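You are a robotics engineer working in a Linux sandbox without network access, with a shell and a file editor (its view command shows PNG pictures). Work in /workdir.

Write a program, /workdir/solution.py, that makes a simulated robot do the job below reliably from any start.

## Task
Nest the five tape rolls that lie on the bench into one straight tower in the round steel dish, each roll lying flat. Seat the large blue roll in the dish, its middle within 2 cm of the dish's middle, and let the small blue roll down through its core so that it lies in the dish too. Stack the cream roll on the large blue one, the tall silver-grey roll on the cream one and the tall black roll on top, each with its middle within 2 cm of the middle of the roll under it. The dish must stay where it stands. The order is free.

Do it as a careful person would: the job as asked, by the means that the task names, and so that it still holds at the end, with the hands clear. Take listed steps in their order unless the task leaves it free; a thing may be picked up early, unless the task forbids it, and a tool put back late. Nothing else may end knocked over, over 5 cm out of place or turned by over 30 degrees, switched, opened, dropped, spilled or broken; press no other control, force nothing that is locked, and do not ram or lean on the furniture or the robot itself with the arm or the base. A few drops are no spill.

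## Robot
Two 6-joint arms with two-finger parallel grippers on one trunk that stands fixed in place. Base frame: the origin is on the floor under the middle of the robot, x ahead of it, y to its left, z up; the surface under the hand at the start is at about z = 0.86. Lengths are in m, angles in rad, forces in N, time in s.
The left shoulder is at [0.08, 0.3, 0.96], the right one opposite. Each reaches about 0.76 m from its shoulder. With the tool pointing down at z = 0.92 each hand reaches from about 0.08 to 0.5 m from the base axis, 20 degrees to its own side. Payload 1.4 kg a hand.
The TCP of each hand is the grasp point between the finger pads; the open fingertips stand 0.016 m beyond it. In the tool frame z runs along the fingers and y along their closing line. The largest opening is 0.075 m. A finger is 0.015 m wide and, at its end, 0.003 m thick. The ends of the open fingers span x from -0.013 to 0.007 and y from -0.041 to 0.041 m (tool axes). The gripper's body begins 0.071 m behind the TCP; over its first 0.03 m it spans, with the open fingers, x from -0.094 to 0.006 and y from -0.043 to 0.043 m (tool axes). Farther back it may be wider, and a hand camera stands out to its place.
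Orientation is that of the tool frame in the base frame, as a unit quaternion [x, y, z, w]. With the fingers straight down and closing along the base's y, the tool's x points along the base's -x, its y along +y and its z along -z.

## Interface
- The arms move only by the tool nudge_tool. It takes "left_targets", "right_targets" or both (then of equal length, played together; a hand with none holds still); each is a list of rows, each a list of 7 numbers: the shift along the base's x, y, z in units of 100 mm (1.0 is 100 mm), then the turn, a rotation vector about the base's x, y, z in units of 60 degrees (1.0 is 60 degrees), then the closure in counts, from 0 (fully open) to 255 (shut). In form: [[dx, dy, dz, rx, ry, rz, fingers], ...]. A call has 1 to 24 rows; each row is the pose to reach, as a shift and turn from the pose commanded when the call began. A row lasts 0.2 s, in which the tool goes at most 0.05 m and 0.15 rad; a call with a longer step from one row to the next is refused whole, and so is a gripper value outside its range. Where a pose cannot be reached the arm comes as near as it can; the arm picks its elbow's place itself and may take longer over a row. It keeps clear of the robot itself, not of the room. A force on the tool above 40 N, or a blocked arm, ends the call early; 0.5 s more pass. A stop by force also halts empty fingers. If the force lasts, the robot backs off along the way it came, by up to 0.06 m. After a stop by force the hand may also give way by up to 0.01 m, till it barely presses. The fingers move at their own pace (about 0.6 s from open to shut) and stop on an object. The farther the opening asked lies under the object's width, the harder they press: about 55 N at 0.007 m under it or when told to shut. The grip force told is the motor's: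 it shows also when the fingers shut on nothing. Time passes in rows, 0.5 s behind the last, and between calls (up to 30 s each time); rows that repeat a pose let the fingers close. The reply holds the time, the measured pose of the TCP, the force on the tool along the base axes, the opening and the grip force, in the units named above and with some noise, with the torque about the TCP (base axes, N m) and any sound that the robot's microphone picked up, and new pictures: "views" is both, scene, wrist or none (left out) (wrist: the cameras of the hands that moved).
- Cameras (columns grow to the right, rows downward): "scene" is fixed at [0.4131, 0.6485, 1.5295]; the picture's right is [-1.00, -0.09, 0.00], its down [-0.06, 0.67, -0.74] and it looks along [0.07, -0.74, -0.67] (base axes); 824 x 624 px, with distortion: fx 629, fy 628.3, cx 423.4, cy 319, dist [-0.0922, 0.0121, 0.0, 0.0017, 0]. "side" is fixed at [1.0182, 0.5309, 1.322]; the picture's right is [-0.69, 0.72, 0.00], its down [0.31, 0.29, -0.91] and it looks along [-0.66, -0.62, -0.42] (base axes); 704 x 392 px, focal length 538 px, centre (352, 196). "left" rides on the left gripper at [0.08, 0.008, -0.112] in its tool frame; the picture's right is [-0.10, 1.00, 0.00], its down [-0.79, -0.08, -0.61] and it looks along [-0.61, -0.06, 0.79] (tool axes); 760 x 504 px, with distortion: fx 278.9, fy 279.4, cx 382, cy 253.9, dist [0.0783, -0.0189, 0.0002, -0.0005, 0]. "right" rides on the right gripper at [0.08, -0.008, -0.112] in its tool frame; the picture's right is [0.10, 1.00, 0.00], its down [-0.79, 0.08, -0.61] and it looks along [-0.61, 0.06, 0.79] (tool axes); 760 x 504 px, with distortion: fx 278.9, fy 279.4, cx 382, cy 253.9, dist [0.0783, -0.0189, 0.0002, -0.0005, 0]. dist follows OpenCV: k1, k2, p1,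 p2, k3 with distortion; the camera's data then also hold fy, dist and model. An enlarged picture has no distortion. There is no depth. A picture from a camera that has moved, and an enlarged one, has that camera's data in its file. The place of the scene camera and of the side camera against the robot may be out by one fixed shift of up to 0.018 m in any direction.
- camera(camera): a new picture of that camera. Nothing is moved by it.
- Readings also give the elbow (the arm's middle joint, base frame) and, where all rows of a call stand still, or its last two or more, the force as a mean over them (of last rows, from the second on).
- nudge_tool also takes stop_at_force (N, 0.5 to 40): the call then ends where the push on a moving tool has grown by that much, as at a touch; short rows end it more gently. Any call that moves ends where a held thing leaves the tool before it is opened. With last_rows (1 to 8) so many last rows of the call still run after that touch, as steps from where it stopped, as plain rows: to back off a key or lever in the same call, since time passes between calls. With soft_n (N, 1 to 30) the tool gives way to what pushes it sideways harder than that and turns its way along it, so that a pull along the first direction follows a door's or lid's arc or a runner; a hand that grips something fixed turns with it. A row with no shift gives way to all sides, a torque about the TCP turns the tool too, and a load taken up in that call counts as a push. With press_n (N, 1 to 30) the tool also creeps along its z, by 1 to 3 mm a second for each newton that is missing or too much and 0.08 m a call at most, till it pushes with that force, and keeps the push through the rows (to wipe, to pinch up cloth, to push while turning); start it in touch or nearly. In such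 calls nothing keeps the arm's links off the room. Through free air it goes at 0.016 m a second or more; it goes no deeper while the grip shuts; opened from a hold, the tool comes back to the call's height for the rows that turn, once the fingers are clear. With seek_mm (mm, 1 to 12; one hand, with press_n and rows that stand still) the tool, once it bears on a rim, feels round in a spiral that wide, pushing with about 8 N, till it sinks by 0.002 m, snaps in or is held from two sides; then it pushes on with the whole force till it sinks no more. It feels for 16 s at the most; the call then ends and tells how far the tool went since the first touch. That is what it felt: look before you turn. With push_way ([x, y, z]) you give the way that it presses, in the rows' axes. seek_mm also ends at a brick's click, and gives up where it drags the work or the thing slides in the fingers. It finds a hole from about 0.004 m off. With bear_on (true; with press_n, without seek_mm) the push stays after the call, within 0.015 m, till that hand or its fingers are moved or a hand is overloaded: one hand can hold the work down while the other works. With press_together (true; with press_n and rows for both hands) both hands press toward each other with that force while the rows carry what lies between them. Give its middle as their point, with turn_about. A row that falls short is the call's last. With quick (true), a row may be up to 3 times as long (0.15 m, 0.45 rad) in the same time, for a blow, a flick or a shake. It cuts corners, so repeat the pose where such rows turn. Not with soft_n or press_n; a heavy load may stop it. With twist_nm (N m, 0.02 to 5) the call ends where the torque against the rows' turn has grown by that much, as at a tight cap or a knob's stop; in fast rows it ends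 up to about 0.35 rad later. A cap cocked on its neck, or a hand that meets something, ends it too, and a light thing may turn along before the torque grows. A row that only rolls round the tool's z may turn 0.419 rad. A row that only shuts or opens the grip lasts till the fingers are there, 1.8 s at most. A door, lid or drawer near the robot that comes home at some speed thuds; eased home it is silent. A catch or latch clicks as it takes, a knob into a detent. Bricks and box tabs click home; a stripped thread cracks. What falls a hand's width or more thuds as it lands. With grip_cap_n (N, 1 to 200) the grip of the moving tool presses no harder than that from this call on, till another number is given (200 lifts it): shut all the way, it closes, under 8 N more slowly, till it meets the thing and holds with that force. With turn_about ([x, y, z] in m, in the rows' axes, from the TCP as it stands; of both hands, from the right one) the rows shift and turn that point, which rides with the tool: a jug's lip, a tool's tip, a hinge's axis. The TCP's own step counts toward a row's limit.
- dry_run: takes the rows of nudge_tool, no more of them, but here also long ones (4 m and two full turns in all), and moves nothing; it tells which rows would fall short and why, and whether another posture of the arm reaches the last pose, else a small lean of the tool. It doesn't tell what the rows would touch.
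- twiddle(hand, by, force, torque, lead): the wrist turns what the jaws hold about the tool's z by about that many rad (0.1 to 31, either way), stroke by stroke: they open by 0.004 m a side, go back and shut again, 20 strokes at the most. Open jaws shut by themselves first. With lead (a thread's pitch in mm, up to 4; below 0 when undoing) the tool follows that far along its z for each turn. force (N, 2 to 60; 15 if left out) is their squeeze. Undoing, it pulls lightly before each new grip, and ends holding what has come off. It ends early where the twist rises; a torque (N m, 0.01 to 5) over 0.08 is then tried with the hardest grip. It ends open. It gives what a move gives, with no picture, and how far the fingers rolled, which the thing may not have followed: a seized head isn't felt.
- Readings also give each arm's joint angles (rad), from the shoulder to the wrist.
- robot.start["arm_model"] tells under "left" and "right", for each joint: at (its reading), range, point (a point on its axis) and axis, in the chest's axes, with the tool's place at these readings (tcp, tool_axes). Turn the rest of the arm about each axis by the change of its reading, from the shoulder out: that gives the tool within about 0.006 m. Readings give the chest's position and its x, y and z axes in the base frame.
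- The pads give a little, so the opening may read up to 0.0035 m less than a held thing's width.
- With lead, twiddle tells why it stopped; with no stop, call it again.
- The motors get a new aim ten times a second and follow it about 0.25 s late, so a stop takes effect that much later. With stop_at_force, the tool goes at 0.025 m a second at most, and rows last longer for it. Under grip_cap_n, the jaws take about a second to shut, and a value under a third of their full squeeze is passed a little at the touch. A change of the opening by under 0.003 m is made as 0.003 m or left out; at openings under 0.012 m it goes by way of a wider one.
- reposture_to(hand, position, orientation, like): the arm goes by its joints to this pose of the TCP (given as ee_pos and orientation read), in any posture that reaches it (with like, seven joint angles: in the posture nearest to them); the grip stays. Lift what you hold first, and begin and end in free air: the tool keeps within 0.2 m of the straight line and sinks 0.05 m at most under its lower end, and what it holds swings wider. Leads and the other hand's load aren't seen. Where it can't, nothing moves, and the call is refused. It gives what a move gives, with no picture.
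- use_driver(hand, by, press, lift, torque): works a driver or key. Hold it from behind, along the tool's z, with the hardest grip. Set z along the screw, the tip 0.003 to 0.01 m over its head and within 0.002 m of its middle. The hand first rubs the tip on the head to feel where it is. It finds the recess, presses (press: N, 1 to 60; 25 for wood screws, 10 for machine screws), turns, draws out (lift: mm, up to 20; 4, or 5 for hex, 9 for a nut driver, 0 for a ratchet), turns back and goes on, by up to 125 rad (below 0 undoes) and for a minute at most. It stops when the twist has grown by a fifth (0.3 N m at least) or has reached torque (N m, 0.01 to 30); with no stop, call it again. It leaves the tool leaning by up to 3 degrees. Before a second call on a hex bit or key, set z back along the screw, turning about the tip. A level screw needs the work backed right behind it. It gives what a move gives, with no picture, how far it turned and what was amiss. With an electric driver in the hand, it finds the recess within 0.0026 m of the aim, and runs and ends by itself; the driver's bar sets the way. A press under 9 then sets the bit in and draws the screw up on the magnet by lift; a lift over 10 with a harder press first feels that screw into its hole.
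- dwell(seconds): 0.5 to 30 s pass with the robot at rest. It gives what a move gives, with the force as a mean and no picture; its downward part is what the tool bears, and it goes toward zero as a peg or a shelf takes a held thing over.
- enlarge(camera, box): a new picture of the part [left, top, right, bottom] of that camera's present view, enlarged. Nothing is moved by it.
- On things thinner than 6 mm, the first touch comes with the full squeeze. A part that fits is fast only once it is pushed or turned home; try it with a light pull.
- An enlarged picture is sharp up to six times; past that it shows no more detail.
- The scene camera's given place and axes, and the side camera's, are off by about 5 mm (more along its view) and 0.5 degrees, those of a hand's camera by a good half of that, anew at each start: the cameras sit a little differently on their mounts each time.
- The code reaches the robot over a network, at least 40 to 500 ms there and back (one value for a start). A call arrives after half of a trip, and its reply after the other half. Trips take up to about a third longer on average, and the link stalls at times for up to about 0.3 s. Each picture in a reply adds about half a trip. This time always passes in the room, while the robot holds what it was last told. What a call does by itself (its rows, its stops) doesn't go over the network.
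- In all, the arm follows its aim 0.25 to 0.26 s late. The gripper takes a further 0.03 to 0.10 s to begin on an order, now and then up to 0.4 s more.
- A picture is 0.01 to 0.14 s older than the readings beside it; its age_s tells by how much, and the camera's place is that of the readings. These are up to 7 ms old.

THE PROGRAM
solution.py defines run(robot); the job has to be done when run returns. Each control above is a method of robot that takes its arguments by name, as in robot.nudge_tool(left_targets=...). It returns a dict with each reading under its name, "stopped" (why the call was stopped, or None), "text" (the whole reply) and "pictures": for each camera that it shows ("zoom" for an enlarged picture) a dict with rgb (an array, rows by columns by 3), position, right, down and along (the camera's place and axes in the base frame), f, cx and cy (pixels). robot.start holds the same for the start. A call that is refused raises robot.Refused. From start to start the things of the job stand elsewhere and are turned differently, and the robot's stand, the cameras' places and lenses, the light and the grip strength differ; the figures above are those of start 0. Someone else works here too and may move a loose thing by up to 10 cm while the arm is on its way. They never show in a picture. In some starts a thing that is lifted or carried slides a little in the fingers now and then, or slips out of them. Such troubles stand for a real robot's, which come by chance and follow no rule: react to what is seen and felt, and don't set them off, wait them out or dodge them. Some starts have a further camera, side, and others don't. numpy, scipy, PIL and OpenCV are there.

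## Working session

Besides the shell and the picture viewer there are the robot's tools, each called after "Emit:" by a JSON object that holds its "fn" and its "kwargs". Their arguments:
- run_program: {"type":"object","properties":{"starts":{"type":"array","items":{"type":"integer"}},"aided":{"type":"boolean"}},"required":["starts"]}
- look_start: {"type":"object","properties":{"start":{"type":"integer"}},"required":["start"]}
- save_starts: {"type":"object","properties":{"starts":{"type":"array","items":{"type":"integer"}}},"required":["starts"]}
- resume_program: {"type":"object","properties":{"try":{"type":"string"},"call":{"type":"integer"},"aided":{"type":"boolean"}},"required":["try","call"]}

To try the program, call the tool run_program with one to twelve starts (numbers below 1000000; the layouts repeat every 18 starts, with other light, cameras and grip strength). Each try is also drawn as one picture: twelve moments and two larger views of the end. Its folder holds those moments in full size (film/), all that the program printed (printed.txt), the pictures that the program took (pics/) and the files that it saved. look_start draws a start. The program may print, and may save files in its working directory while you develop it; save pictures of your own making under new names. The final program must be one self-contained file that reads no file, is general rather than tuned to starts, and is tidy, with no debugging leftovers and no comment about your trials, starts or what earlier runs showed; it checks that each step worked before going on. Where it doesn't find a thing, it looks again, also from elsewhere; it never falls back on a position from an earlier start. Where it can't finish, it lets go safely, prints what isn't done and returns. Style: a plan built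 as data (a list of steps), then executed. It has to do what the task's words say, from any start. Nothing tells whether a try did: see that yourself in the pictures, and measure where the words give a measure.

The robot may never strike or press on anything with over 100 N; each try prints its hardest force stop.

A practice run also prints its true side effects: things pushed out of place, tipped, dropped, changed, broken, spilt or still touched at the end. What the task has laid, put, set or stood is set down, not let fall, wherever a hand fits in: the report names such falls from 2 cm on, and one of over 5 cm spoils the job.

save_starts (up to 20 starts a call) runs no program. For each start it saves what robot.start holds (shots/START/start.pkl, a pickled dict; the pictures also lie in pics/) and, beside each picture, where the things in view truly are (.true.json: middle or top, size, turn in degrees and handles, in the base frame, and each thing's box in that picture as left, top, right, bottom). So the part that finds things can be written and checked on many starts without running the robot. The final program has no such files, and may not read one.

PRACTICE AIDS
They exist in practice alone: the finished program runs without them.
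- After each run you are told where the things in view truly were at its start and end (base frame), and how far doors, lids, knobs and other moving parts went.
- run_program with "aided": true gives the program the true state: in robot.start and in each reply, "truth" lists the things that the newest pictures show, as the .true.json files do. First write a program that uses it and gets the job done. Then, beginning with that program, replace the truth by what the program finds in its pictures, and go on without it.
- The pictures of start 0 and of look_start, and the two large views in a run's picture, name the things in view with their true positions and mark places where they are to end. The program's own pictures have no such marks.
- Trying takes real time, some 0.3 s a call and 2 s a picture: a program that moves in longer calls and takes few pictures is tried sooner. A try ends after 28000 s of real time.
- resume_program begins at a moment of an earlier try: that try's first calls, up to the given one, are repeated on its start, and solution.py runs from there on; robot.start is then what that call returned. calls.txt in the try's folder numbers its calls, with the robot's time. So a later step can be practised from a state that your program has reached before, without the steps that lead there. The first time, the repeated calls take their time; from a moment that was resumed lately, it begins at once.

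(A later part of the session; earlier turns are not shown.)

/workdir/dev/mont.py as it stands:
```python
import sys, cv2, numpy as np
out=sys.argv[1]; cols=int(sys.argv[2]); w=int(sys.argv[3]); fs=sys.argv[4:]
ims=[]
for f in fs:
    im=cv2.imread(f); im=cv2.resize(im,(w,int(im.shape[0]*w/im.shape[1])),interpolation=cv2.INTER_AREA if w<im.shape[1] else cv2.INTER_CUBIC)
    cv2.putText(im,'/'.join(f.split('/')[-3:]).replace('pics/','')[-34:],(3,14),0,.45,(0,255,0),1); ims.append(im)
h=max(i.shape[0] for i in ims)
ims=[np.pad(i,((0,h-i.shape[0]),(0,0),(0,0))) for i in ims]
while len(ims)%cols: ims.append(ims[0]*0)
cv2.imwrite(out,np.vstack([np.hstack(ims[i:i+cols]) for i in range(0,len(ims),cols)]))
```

```bash
cd /workdir; cut -c1-190 runs/005_start0/log.txt | head -150
```

```text
  1    1.5   move l 4 ask [ 0.  0. 90.] got [-1.5 -0.8 86.7] at [304.2 299.2 972.5] F [-0.5, 0.3, -2.7] gap 75.1/0  
  1    1.5 PARK left
  2    3.3   move l 5 ask [-54.4   0.8  -2.5] got [-51.    1.4   2.3] at [253.2 300.6 974.8] F [2.2, -0.8, 2.9] gap 75.1/0  
  3    4.8   move r 4 ask [ 0.  0. 90.] got [-1.3 -0.9 84.2] at [ 397.  -303.6  969.1] F [0.1, 0.7, -1.3] gap 75.1/0  
  3    4.8 PARK right
  4    7.6   move r 10 ask [-147.2    3.6    0.9] got [-144.8    2.6    8.6] at [ 252.2 -301.   977.7] F [2.2, -0.9, 0.9] gap 75.1/0  
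  4    7.6 SURVEY
  4    7.6 SEARCH_CAMERA  
  6    7.6   fit#1 dish e0.83 c1.00 s1.00 OK spr 12.0 d [ 0.5 -1.4 -0.8] ax [-0.1  0.7] vs true [-12.8  -4.6  -5. ] true [529.  66. 902.] tilt 0 0.1s
  7    7.6   fit#2 large e0.86 c1.00 s1.00 OK spr 12.0 d [ 0.5 -0.3  0.6] ax [-0.2  0.2] vs true [-13.   -5.8  -5. ] true [ 469.  -220.   884.5] tilt 0 0.2s
  8    7.6   fit#3 small e0.87 c1.00 s1.00 OK spr 12.0 d [ 1.5 -4.5 -2.4] ax [-0.1  0.2] vs true [-11.7  -8.9  -6.6] true [ 649.  -248.   878.5] tilt 0 0.2s
  9    7.6   fit#4 cream e0.92 c1.00 s1.00 OK spr 12.0 d [ 0.2 -0.7 -1. ] ax [-0.  -0.1] vs true [-12.4  -3.   -2.2] true [466.  264.  884.5] tilt 0 0.3s
 10    7.6   fit#5 silve e0.88 c1.00 s1.00 OK spr 12.0 d [ 0.5 -0.9 -1.4] ax [ 0.  -0.2] vs true [-12.3  -3.5  -3. ] true [610. 280. 908.] tilt 0 0.2s
 11    7.6   fit#6 black e0.86 c1.00 s1.00 OK spr 12.0 d [ 0.8 -1.6 -0.3] ax [-0.1 -0. ] vs true [-12.6  -9.   -7. ] true [ 542. -375.  908.] tilt 0 0.2s
 11    7.6    -> {'dish': [515.4, 66.0, 902.0], 'large': [455.7, -218.4, 885.0], 'small': [634.8, -247.1, 879.0], 'cream': [453.4, 262.7, 885.0], 'silve': [596.8, 278.3, 908.0], 'black': [52
 11    7.6 CHOOSE_HOLD large  
 11    7.6    -> right pitch 30 hold [-3.4 46.2  3. ]
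 11    7.6 PARK left
 11    7.6 TAKE_BEARINGS right
 12   19.6   move r 22 ask [193.  310.7 -15.7] got [193.3 310.9 -13.6] at [445.5   9.9 964.1] F [-5.0, -4.1, -1.9] gap 75.1/0  
 12   19.6   fit#7 dish e0.78 c1.00 s0.76 OK spr 35.0 d [12.6  7.1  3.3] ax [-0.6 -0.9] vs true [-1.   7.1  3.3] true [529.  66. 902.] tilt 0 0.1s
 12   19.6    -> bias [12.   6.2  1.5] twist [ 0.3  1.  -0.1]
 12   19.6 CHOOSE_HOLD large  
 12   19.6    -> right pitch 35 hold [ -3.1 -46.2   2.8]
 12   19.6 PICK right large 
 13   21.7   move r 3 ask [0. 0. 0.] got [0.3 0.1 0.3] at [445.8  10.  964.4] F [-4.4, -4.6, -1.4] gap 38.1/126  
 14   25.0   move r 13 ask [  -6.  -181.   -19.1] got [  -9.9 -178.   -26.4] at [ 435.9 -168.   938. ] F [3.6, 2.4, 0.5] gap 38.1/126  
 14   25.0   fit#8 large e0.79 c1.00 s0.99 OK spr 30.0 d [ 1.6 -4.2 -2.5] ax [ 0.2 -1.1] vs true [ 0.3  3.6 -0.6] true [ 469.  -220.   884.5] tilt 0 0.3s
 15   27.4   move r 5 ask [ 12.7  -6.7 -23.3] got [ 13.9  -6.6 -14.8] at [ 449.8 -174.6  923.2] F [-0.7, 0.6, 2.2] gap 38.1/126  
 15   27.4   fit#9 large e0.76 c1.00 s0.98 OK spr 8.0 d [ 0.5  0.9 -0.3] ax [ 0.1 -0.1] vs true [1.  3.4 0.2] true [ 469.  -220.   884.5] tilt 0 0.2s
 16   29.2   move r 3 ask [-0.5  0.7 -8.7] got [ -0.1  -0.2 -10.5] at [ 449.7 -174.8  912.7] F [0.2, -0.2, 0.9] gap 38.1/126  
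 16   29.2   fit#10 large e0.76 c1.00 s0.94 OK spr 8.0 d [-0.2 -0.2 -0.3] ax [ 0. -0.] vs true [0.8 3.1 0.1] true [ 469.  -220.   884.5] tilt 0 0.2s
 17   31.4   move r 5 ask [  6.4   2.2 -27.5] got [  5.8   2.  -26.7] at [ 455.5 -172.8  886. ] F [-1.2, -0.4, 1.1] gap 38.1/126  
 17   31.4   fit#11 large e0.72 c1.00 s0.86 OK spr 8.0 d [0.  0.4 0.3] ax [0.  0.1] vs true [0.9 3.6 0.5] true [ 469.  -220.   884.5] tilt 0 0.3s
 18   33.6   move r 3 ask [0. 0. 0.] got [ 0.9  0.6 -0.1] at [ 456.4 -172.2  885.9] F [-1.5, 0.2, 1.1] gap 18.1/255  
 19   35.6   move r 6 ask [ 0.  0. 40.] got [-3.7 -1.3 25.3] at [ 452.7 -173.5  911.2] F [0.7, 0.1, -2.9] gap 18.1/255  
 19   35.6 SIGHT_LOAD right  0.008
 19   35.6   fit#12 large e0.68 c0.99 s0.77 OK spr 8.0 d [2.5 1.9 0.2] ax [1.8 0.6] vs true [1.7 3.2 0.9] true [ 467.  -219.   909.5] tilt 2 0.2s
 19   35.6    -> hold [ -5.3 -44.7   4.2] [-32.6   0.4 -47.1]
 19   35.6 PUT right large
 20   37.3   move r 2 ask [0.  0.  6.4] got [-1.  -0.4  5. ] at [ 451.7 -173.9  916.2] F [0.1, 1.4, -3.7] gap 18.1/255  
 21   41.5   move r 17 ask [ 38.9 270.1  48. ] got [ 44.6 270.6  65.6] at [496.3  96.7 981.8] F [-3.8, -4.3, -2.4] gap 18.1/255  
 21   41.5 SIGHT_LOAD right  0.005
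 21   41.5   fit#13 large e0.70 c0.83 s0.77 OK spr 5.0 d [ 0.5  0.4 -0.2] ax [-1.5 -1.9] vs true [-2.5  8.8  4.1] true [532.   57.  976.5] tilt 2 0.3s
 21   41.5    -> hold [ -5.7 -44.7   4.7] [-32.5   0.5 -47.2]
 21   41.5   fit#14 dish e0.73 c1.00 s0.49 OK spr 25.0 d [-0.5  4.1  2.6] ax [-0.7 -0.5] vs true [-2.1 10.3  4.1] true [529.  66. 902.] tilt 0 0.2s
 21   41.5 STEER right large 0.6678 0.042 0.0018
 22   44.3   move r 6 ask [ -2.    7.1 -37.9] got [ -5.    4.6 -54.7] at [491.3 101.3 927.1] F [4.6, 4.6, 0.2] gap 18.1/255  
 22   44.3 SIGHT_LOAD right  0.005
 22   44.3   fit#15 large e0.71 c0.86 s0.77 OK spr 5.0 d [-0.  -0.4  0.4] ax [2.3 1.5] vs true [-3.2  8.4  4.5] true [528.   62.  921.5] tilt 2 0.2s
 22   44.3    -> hold [ -5.6 -45.    4.3] [-32.9   0.4 -46.9]
 22   44.3   fit#16 dish e0.81 c1.00 s0.41 OK spr 8.0 d [-0.3 -1.1  0.4] ax [0.5 0.1] vs true [-3.4  8.6  4.2] true [529.  66. 902.] tilt 0 0.1s
 23   46.6   move r 4 ask [ 2.9  1.9 17. ] got [ 2.7  1.6 12.2] at [494.  102.9 939.3] F [2.5, 1.8, -1.5] gap 18.1/255  
 23   46.6 SIGHT_LOAD right  0.005
 23   46.6   fit#17 large e0.74 c0.86 s0.76 OK spr 5.0 d [-0.2  0.4 -0.5] ax [0.5 0.4] vs true [-3.7  8.4  4.8] true [531.   64.  933.5] tilt 1 0.3s
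 23   46.6    -> hold [ -5.4 -44.6   4.7] [-32.9   0.3 -46.9]
 23   46.6   fit#18 dish e0.78 c1.00 s0.46 OK spr 8.0 d [-0.6  0.2  0.1] ax [0.2 0.2] vs true [-3.8  8.8  4.6] true [529.  66. 902.] tilt 0 0.2s
 23   46.6 LOWER right 
 24   49.7   move r 8 ask [ -0.    0.2 -36.8] got [ -0.5   1.1 -34. ] at [493.5 104.  905.3] F [9.0, 7.5, 1.0] gap 18.1/255  
 25   51.0   move r 3 ask [ 0.  0. -4.] got [ 0.1  0.2 -0.2] at [493.6 104.2 905.1] F [6.9, 5.8, 1.7] gap 18.1/255  
 25   51.0 SIGHT_LOAD right  0.005
 25   51.0   fit#19 large* e0.68 c0.84 s0.74 OK spr 5.0 d [-0.6 -0.3  0.8] ax [-1.2 -0.7] vs true [-4.7  8.4  5.6] true [531.   65.  899.5] tilt 1 0.2s
 25   51.0    -> hold [ -5.4 -44.5   3.7] [-32.4   0.4 -47.2]
 25   51.0 RELEASE right 0.008
 26   53.5   move r 3 ask [0. 0. 0.] got [-0.2  0.   0.1] at [493.4 104.2 905.2] F [2.0, 1.9, -0.3] gap 26.2/167  
 27   56.2   move r 9 ask [-10.6  -8.4  53.3] got [-6.2 -6.1 52.1] at [487.2  98.1 957.3] F [8.2, 8.0, 0.8] gap 26.2/167  
 27   56.2   fit#20 large* e0.74 c1.00 s1.00 OK spr 12.0 d [ 0.1 -0.8  0.4] ax [-0.4 -0.7] vs true [-4.6  7.6  7. ] true [531.   65.  898.5] tilt 0 0.2s
 27   56.2 CHOOSE_HOLD small  
 27   56.2    -> right pitch 35 hold [ -1.7 -22.8   6.8]
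 27   56.2 PARK left
 27   56.2 PICK right small 
 28   58.5   move r 3 ask [0. 0. 0.] got [-0.8 -0.5  2.4] at [486.4  97.6 959.7] F [6.5, 4.5, 1.9] gap 38.1/126  
 29   63.4   move r 21 ask [ 136.4 -315.3  -13.3] got [ 136.3 -314.4    0.4] at [ 622.7 -216.8  960.1] F [-4.1, -0.5, -1.1] gap 38.1/126  
 29   63.4   fit#21 small e0.75 c1.00 s1.00 OK spr 30.0 d [ 5.7 -8.  -3.1] ax [-0.3  0.3] vs true [1.4 1.7 2. ] true [ 649.  -248.   878.5] tilt 0 0.3s
 30   66.2   move r 7 ask [ 12.5  -7.7 -46.3] got [ 11.3  -7.  -46.3] at [ 634.  -223.8  913.8] F [-8.2, -0.5, -1.0] gap 38.1/126  
 30   66.2   fit#22 small e0.82 c1.00 s0.97 OK spr 8.0 d [ 1.2  0.5 -0.8] ax [0.4 0.4] vs true [2.1 2.7 0.9] true [ 649.  -248.   878.5] tilt 0 0.3s
 31   68.5   move r 5 ask [  9.7   0.8 -29.9] got [ 11.6   0.8 -29. ] at [ 645.6 -223.   884.8] F [1.1, 0.6, 1.4] gap 38.1/126  
 31   68.5   fit#23 small e0.87 c0.97 s0.84 OK spr 8.0 d [0.3 0.3 0.2] ax [ 0.  -0.1] vs true [2.7 3.2 1.1] true [ 649.  -248.   878.5] tilt 0 0.2s
 32   70.5   move r 3 ask [0. 0. 0.] got [-0.2 -0.3 -0.9] at [ 645.4 -223.3  883.9] F [1.3, 0.2, 1.4] gap 15.4/255  
 33   72.4   move r 6 ask [ 0.  0. 40.] got [-2.2 -0.1 36.8] at [ 643.2 -223.4  920.7] F [-8.1, -1.0, -2.0] gap 15.4/255  
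 33   72.4 SIGHT_LOAD right  0.008
 33   72.4   fit#24 small e0.87 c0.93 s0.72 OK spr 8.0 d [ 3.2  1.  -0.1] ax [-0.5  0.1] vs true [2.7 3.1 0.8] true [ 650.  -247.   915.5] tilt 1 0.3s
 33   72.4    -> hold [ -3.4 -21.4   7.6] [-32.3   0.4 -47.3]
 33   72.4 PUT right small
 34   77.8   move r 20 ask [-139.9  301.4   43.3] got [-139.5  300.8   43.7] at [503.7  77.4 964.4] F [-5.2, -5.5, -1.4] gap 15.1/255  
 34   77.8 SIGHT_LOAD right  0.005
 34   77.8   fit#25 small e0.72 c0.94 s0.72 OK spr 5.0 d [-0.4  0.5  0.2] ax [-0.2 -0.4] vs true [-2.8  8.6  3.7] true [525.   57.  956.5] tilt 1 0.3s
 34   77.8    -> hold [ -3.5 -20.7   7.5] [-32.3   0.  -47.4]
 34   77.8   fit#26 large* e0.71 c0.91 s0.70 OK spr 25.0 d [ 1.2  1.2 -2.2] ax [-0.3 -1. ] vs true [-3.3  8.8  4.8] true [531.   65.  898.5] tilt 0 0.3s
 34   77.8 STEER right small 0.6696 0.037 0.0018
 35   80.4   move r 5 ask [  7.4   5.9 -25.9] got [  6.9   4.4 -24.1] at [510.6  81.8 940.3] F [0.4, 1.4, 0.9] gap 15.1/255  
 35   80.4 SIGHT_LOAD right  0.005
 35   80.4   fit#27 small e0.70 c0.95 s0.72 OK spr 5.0 d [ 0.6  0.3 -0.3] ax [ 0.2 -0.3] vs true [-1.3  8.2  3.2] true [531.   62.  932.5] tilt 1 0.3s
 35   80.4    -> hold [ -3.9 -20.9   8.1] [-32.1  -0.2 -47.4]
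 35   80.4   fit#28 large* e0.72 c0.85 s0.64 OK spr 8.0 d [ 0.9 -0.7 -0.5] ax [-0.3 -0.8] vs true [-2.4  8.1  4.3] true [531.   65.  898.5] tilt 0 0.2s
 35   80.4 LOWER right 
 36   83.5   move r 8 ask [  0.8   0.5 -39. ] got [  4.7   4.3 -39.3] at [515.3  86.1 901. ] F [5.7, 5.0, 2.7] gap 15.1/255  
 37   84.9   move r 3 ask [ 0.  0. -4.] got [-0.3  0.3 -0.1] at [515.   86.4 900.9] F [5.2, 5.0, 3.9] gap 15.1/255  
 37   84.9 SIGHT_LOAD right  0.005
 37   84.9   fit#29 small* e0.63 c0.91 s0.68 OK spr 5.0 d [-2.1 -1.5  1.2] ax [-1.6 -0.9] vs true [-4.   7.4  4.1] true [536.   66.  893.5] tilt 1 0.2s
 37   84.9    -> hold [ -2.5 -20.7   5.7] [-31.4   0.4 -47.9]
 37   84.9 RELEASE right 0.008
 38   87.4   move r 3 ask [0. 0. 0.] got [0.3 0.  0.6] at [515.3  86.4 901.5] F [0.1, -0.2, -0.2] gap 22.1/181  
 39   90.0   move r 9 ask [-10.4  -8.2  53.4] got [-12.6 -11.2  33.2] at [502.7  75.2 934.7] F [0.1, -0.1, -1.2] gap 22.1/181  
 39   90.0   fit#30 small* e0.68 c0.99 s0.94 OK spr 12.0 d [-4.2 -1.4  0.7] ax [-0.3 -1.4] vs true [-3.2  8.   5.8] true [531.   64.  892.5] tilt 0 0.3s
 39   90.0 CHOOSE_HOLD cream  
 39   90.0    -> left pitch 30 hold [-3.4 46.2  3. ]
 39   90.0 PARK right
 40   92.0   move r 2 ask [0. 0. 8.] got [ 1.2  1.8 21.4] at [503.9  77.  956.1] F [3.9, 2.1, 2.7] gap 22.1/181  
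 41   97.5   move r 24 ask [-254.1 -377.    13.9] got [-257.6 -379.1   10.1] at [ 246.3 -302.1  966.2] F [-0.5, 1.7, -3.3] gap 22.1/181  
 42   98.5   move r 1 ask [0. 0. 0.] got [0. 0. 0.] at [ 246.3 -302.1  966.2] F [0.7, 1.2, -1.6] gap 22.1/181  
 42   98.5 TAKE_BEARINGS left
 43  102.7   move l 17 ask [ 182.1 -193.4  -12.8] got [ 177.6 -191.3  -14.1] at [430.8 109.3 960.7] F [-3.6, 3.0, -0.7] gap 75.1/0  
 43  102.7   fit#31 dish* e0.71 c0.94 s0.74 OK spr 35.0 d [ 8.8  0.  -4.9] ax [-0.4 -0.9] vs true [-4.8  0.1 -4.9] true [529.  66. 902.] tilt 0 0.1s
 43  102.7    -> bias [ 8.4 -1.  -4.8] twist [ 0.9 -0.1 -0.4]
 43  102.7 CHOOSE_HOLD cream  
 43  102.7    -> left pitch 30 hold [ -3.4 -46.2   3. ]
 43  102.7 PICK left cream 
 44  104.8   move l 3 ask [0. 0. 0.] got [ 1.4 -0.4  1.4] at [432.2 108.9 962.1] F [-4.0, 2.1, -0.8] gap 38.1/126  
 45  108.4   move l 14 ask [ 17.2 200.3 -22.3] got [ 17.6 198.4 -26.1] at [449.8 307.3 936. ] F [1.7, 0.3, 0.4] gap 38.1/126  
 45  108.4   fit#32 cream e0.78 c1.00 s0.99 OK spr 30.0 d [2.2 2.7 1.9] ax [1.2 1. ] vs true [-2.   0.3 -2.3] true [466.  264.  884.5] tilt 0 0.3s
 46  110.8   move l 5 ask [  9.1   4.9 -24. ] got [ 10.4   4.8 -16.6] at [460.2 312.1 919.4] F [-0.7, -0.8, 1.8] gap 38.1/126  
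 46  110.8   fit#33 cream e0.81 c0.97 s0.94 OK spr 8.0 d [-0.   0.5 -0.1] ax [-0.1  0.1] vs true [-0.9  1.7 -2.8] true [466.  264.  884.5] tilt 0 0.2s
 47  112.6   move l 3 ask [-1.4  0.7 -7.6] got [-1.1  0.3 -8.4] at [459.1 312.4 911. ] F [-0.4, -0.9, 1.2] gap 38.1/126  
 47  112.6   fit#34 cream e0.80 c0.96 s0.92 OK spr 8.0 d [-0.1 -0.2  0.2] ax [ 0. -0.] vs true [-1.   1.6 -2.7] true [466.  264.  884.5] tilt 0 0.3s
 48  115.0   move l 5 ask [  5.8  -0.4 -28.3] got [  6.2  -0.1 -28.2] at [465.3 312.3 882.8] F [0.1, -0.1, 2.3] gap 38.1/126  
 48  115.0   fit#35 cream e0.76 c0.89 s0.83 OK spr 8.0 d [-0.3 -0.4 -0.1] ax [0.1 0. ] vs true [-1.3  1.2 -2.8] true [466.  264.  884.5] tilt 0 0.3s
 49  117.1   move l 3 ask [0. 0. 0.] got [-0.4 -0.3 -1.7] at [464.9 312.  881.1] F [-2.2, -0.7, 1.8] gap 18.4/255  
 50  119.0   move l 6 ask [ 0.  0. 40.] got [-5.7  0.1 26.7] at [459.2 312.1 907.8] F [1.4, -0.2, -3.2] gap 18.4/255  
 50  119.0 SIGHT_LOAD left  0.008
 50  119.0   fit#36 cream e0.75 c0.91 s0.74 OK spr 8.0 d [-2.4  1.1  0.4] ax [2.1 0.2] vs true [-0.3  1.5 -2.7] true [457.  265.  911.5] tilt 2 0.2s
 50  119.0    -> hold [ -2.1 -45.7   0.4] [-28.4  -0.1 -49.7]
 50  119.0 PUT left cream
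 51  120.7   move l 2 ask [0.  0.  8.2] got [-0.2  0.6  8.4] at [459.  312.7 916.2] F [-0.6, -0.3, -2.9] gap 18.4/255  
 52  124.4   move l 15 ask [  84.8 -208.4   39.2] got [  87.8 -206.7   47.9] at [546.8 106.  964.1] F [-5.8, 3.4, -2.4] gap 18.4/255  
 52  124.4 SIGHT_LOAD left  0.005
 52  124.4   fit#37 cream e0.70 c0.87 s0.74 OK spr 5.0 d [-0.6  0.5  0.3] ax [-1.1  0.3] vs true [-0.7  1.9 -1.6] true [528.   63.  966.5] tilt 1 0.2s
 52  124.4    -> hold [ -1.6 -45.5  -0.2] [-28.5  -0.  -49.7]
 52  124.4   fit#38 large* e0.76 c0.98 s0.49 OK spr 25.0 d [3.1 5.2 1.2] ax [-0.4  0.1] vs true [-0.1  1.  -1.2] true [528.   67.  898.5] tilt 0 0.2s
 52  124.4 STEER left cream -0.4717 0.012 0.003
 53  126.8   move l 5 ask [  0.7   3.  -30.7] got [ -1.3   2.8 -31. ] at [545.5 108.8 933.1] F [-2.4, 0.1, -0.7] gap 18.4/255  
 53  126.8 SIGHT_LOAD left  0.005
 53  126.8   fit#39 cream e0.75 c0.86 s0.74 OK spr 5.0 d [-0.  -0.1  0.2] ax [ 0.2 -0.1] vs true [-0.2  3.7 -1.3] true [526.   64.  935.5] tilt 0 0.2s
 53  126.8    -> hold [ -1.7 -45.6  -0.4] [-28.6  -0.  -49.7]
 53  126.8   fit#40 large* e0.91 c0.32 s0.12 NO spr 8.0 d [ 0.8  2.  -0.1] ax [-0.2 -0. ] vs true [ 0.7  2.9 -1.3] true [528.   67.  898.5] tilt 0 0.1s
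 53  126.8 TROUBLE the large blue roll isn't where it was
 53  126.8 Traceback (most recent call last):
  File "solution.py", line 955, in run
    _run(_Proxy(robot))
    ~~~~^^^^^^^^^^^^^^^
```

```bash
cd /workdir; cat dev/ana1.py | head -40; python3 dev/mont.py /tmp/m.png 3 600 runs/005_start0/fits/{014,018,020,026,028,029,030,038,040}.jpg
```

```text
import sys,pickle; sys.path.insert(0,'dev')
from vis import *
from scipy.optimize import least_squares
np.set_printoptions(suppress=True,linewidth=160,precision=2)
J=[0,1,3,4,5,6]
def fk(m,q):
    R=np.eye(3); t=np.zeros(3)
    for j,a in zip(J,q):
        r=Rot.from_rotvec(unit(np.array(m['axis'][j]))*(a-m['at'][j])).as_matrix(); p=np.array(m['point'][j])
        t=t+R@(p-r@p); R=R@r
    return R@m['tcp']+t+[0,0,.96], R@np.array(m['tool_axes']).T
def ik(m,p,R,q0):
    def f(q):
        a,B=fk(m,q); return np.r_[a-p,.2*Rot.from_matrix(B@R.T).as_rotvec()]
    return least_squares(f,q0).x
if __name__=='__main__':
  for s in (2,12,15):
    L=pickle.load(open(f'runs/004_start{s}/log.pkl','rb')); M=L[0][1]['arm_model']
    prev=None
    for tag,r in L:
        b=r['truth'][5]['centre']
        if prev and b!=prev: print('moved',r['t'],prev,b,r['right_ee_pos'])
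        prev=b
    for h in ('right','left'):
        rows=[]
        for tag,r in L[1:]:
            if r['cmd'][0]!=h: continue
            q=np.array(r[h+'_joint angles'])[J]; p,R=fk(M[h],q)
            qc=ik(M[h],r['cmd'][1],Rot.from_quat(r['cmd'][2]).as_matrix(),q)
            rows.append(np.r_[q,qc,(p-r[h+'_ee_pos'])*1e3,(r[h+'_ee_pos']-r['cmd'][1])*1e3])
        rows=np.array(rows); lag=(rows[:,6:12]-rows[:,:6])*1e3; dq=np.diff(rows[:,:6],axis=0)*1e3
        print(s,h,'fk err',np.abs(rows[:,12:15]).max(0),'cart err rms',rows[12:36,15:].std(0),'mean',rows[12:36,15:].mean(0))
        print('   lag when moving + ',np.array([np.median(lag[1:,j][dq[:,j]>4]) for j in range(6)]),' - ',np.array([np.median(lag[1:,j][dq[:,j]<-4]) for j in range(6)]))
        if s==2 and h=='right':
            for k in range(1,26): print(np.round(dq[k-1]).astype(int),np.round(lag[k]).astype(int))
```

View /tmp/m.png

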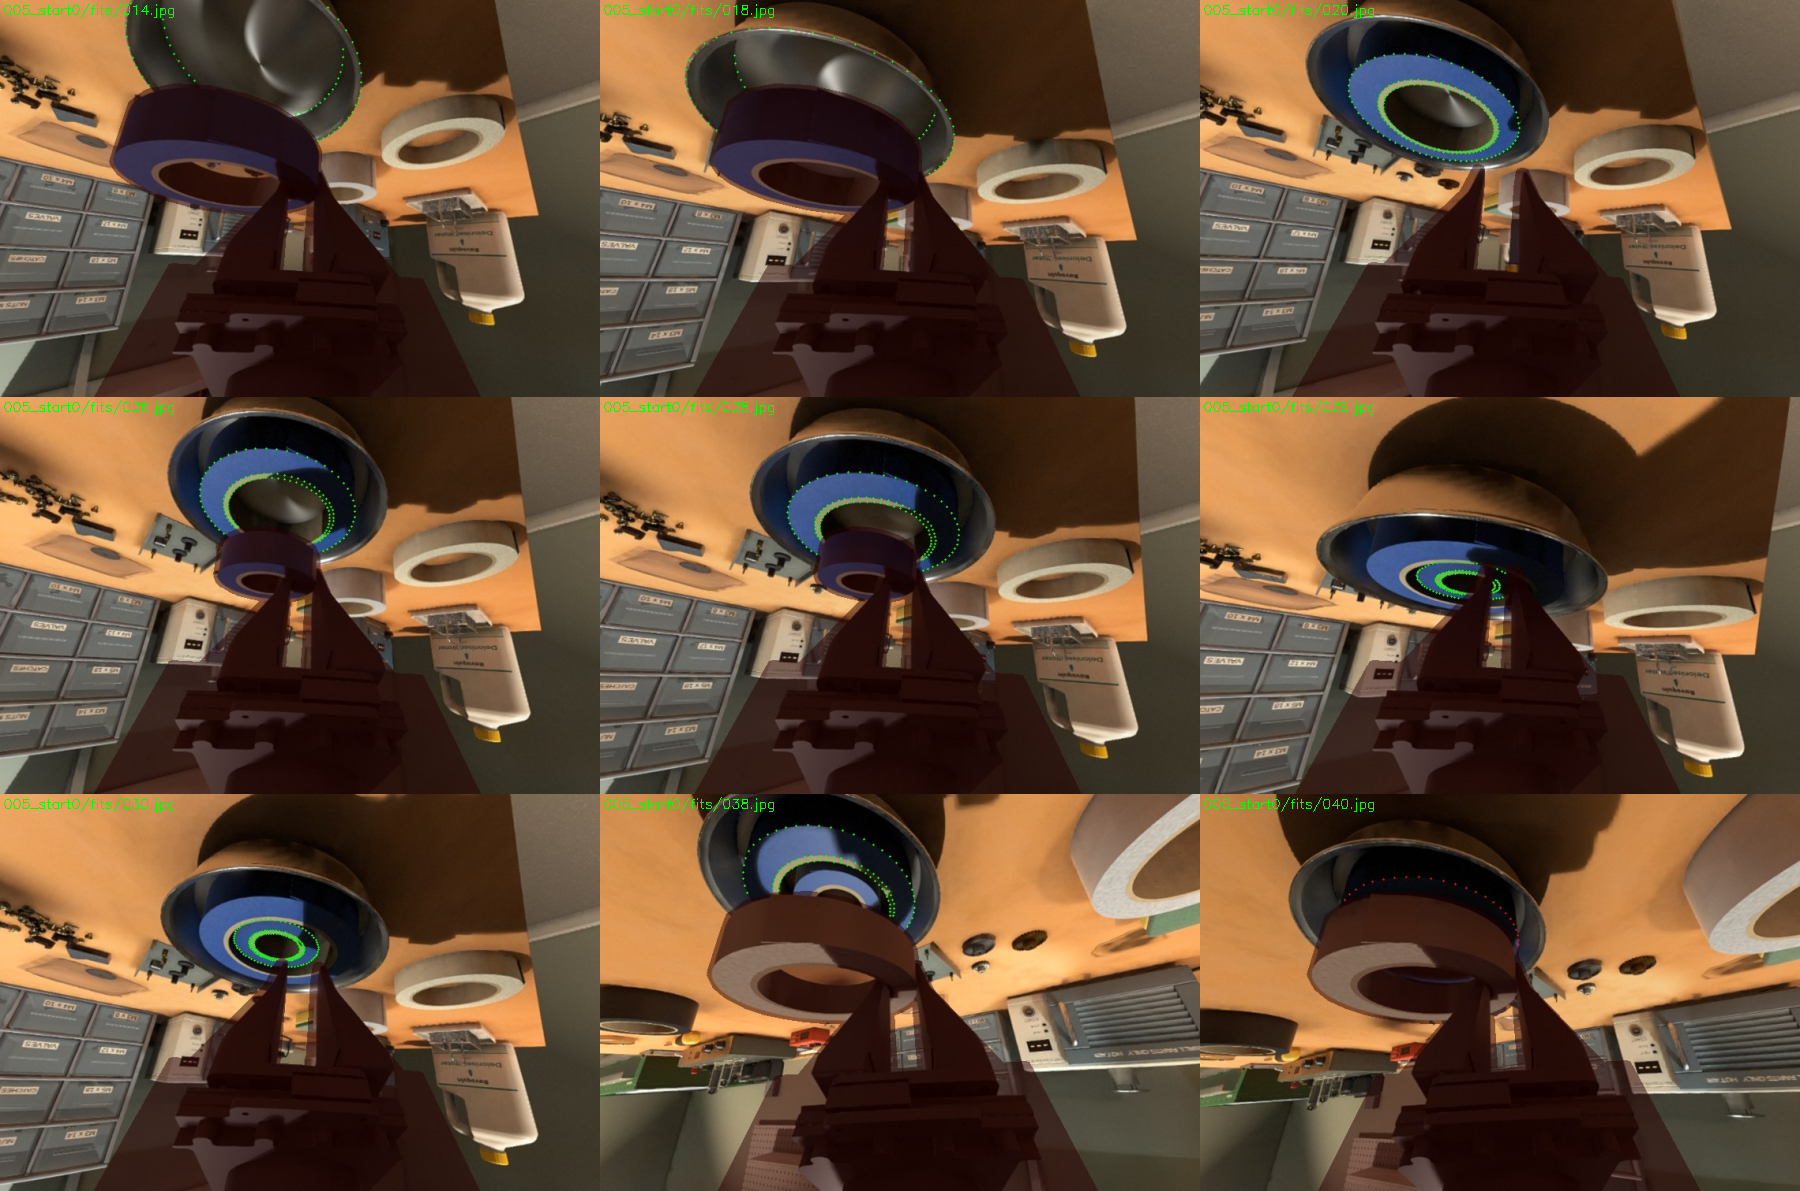

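```bash
cd /workdir; python3 dev/ana1.py 2>&1 | cut -c1-170
```

```text
2 right fk err [0.58 0.67 0.8 ] cart err rms [1.32 1.06 5.95] mean [-0.2  -0.3   0.05]
   lag when moving +  [ 2.26 10.55  7.36  4.18  4.91  2.95]  -  [ -2.86 -15.29  -2.91  -9.43  -7.7   -6.16]
[ 171   79 -188   84   -2    5] [ 3  5  2 -1  4 -2]
[  93    3  -88 -166    4    1] [-2  2  1 -8  0 -3]
[-287  122   18 -119 -145 -338] [ -2   2   7  -8 -10  -7]
[ 109   18  -12 -216  138  332] [ 1  9  1 -1  7  3]
[  87   50  -39 -227    3    5] [  1  15 -10  -6   4  -2]
[ 310   -3 -101  358  218  319] [-1  1 -3 11  8  8]
[ 124  -96  110  136 -211 -318] [  4 -16   4   8  -3  -3]
[   2   -9   24 -360   -1    0] [  2   3 -13   2  -2  -3]
[-255   -7   14  522 -109 -420] [-6 10  1 -1 -3 -7]
[-352  -70   46   21  102  412] [-2 -4 -6 -1  5  5]
[ 433  248 -257 -474    5   12] [  1  10   4 -12   0  -7]
[  26   84 -164   69   14   10] [ 1 10  2  1  3  2]
[ -4  70 -70   4   0   0] [-2  9  0 -1 -2 -3]
[  -1  103 -216  115    0   -1] [-3  4  3  0 -3 -3]
[-42 -37 136 -59 -19 -26] [ -4 -30  16 -19 -13 -10]
[ 17 -80 122 -56   1   5] [  2 -23  18 -15   2   3]
[  2 -79 135 -54   0   0] [  3 -22  13 -13   4   5]
[ 33  -2 -74  47  20  24] [ 3  4 -1  5  5  5]
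[  3 -94 204 -86   3   4] [  5 -15   9 -10   6   5]
[ -3   0 -47  23   0   0] [ -3  13 -14   9  -1  -3]
[  3  21 -33  10   0   0] [  2  14 -13   9   4   3]
[-12   5  12 -20  -2  -4] [-3 15  7 -9 -6 -6]
[-12   2   9  -6  -5  -9] [ -2   8  10 -11  -8  -5]
[-38 -14  75 -29 -26 -29] [ -3 -22  12 -14  -8  -5]
[ -2  -2 -28  19   0  -2] [ -2 -10  -4   1  -9  -4]
2 left fk err [0.44 0.65 0.76] cart err rms [1.49 1.27 4.68] mean [-0.51  0.55 -0.37]
   lag when moving +  [3.2  9.2  4.37 6.86 6.85 5.48]  -  [ -3.24 -14.19  -5.49 -10.17  -3.15  -4.91]
moved 10.1 [0.581, -0.288, 0.884] [0.565, -0.339, 0.884] [0.5056, -0.299, 0.9696]
12 right fk err [0.68 0.59 1.16] cart err rms [1.16 1.08 5.19] mean [-0.44 -0.08  0.16]
   lag when moving +  [ 4.35 13.3   2.71  8.56  7.84  4.17]  -  [ -0.74 -12.88 -13.09  -7.39  -2.07  -4.98]
12 left fk err [0.59 0.78 0.88] cart err rms [1.14 1.4  4.97] mean [-0.59  0.56 -0.15]
   lag when moving +  [ 4.15  9.26 11.01  1.72  7.63  3.09]  -  [ -2.93  -9.61  -3.81 -11.96  -3.01  -4.55]
15 right fk err [0.58 0.63 1.09] cart err rms [1.34 1.1  5.86] mean [-0.35  0.53 -0.19]
   lag when moving +  [ 0.27 10.69 14.39  1.74  1.12  2.66]  -  [ -3.95 -20.47  -5.18 -13.68  -8.24  -5.92]
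15 left fk err [0.6  0.64 0.75] cart err rms [1.22 1.28 4.99] mean [-0.59  0.23 -0.31]
   lag when moving +  [ 3.46 10.46  5.47  4.68  4.9   2.54]  -  [ -3.66 -14.62  -7.5   -8.6   -5.5   -6.15]
```

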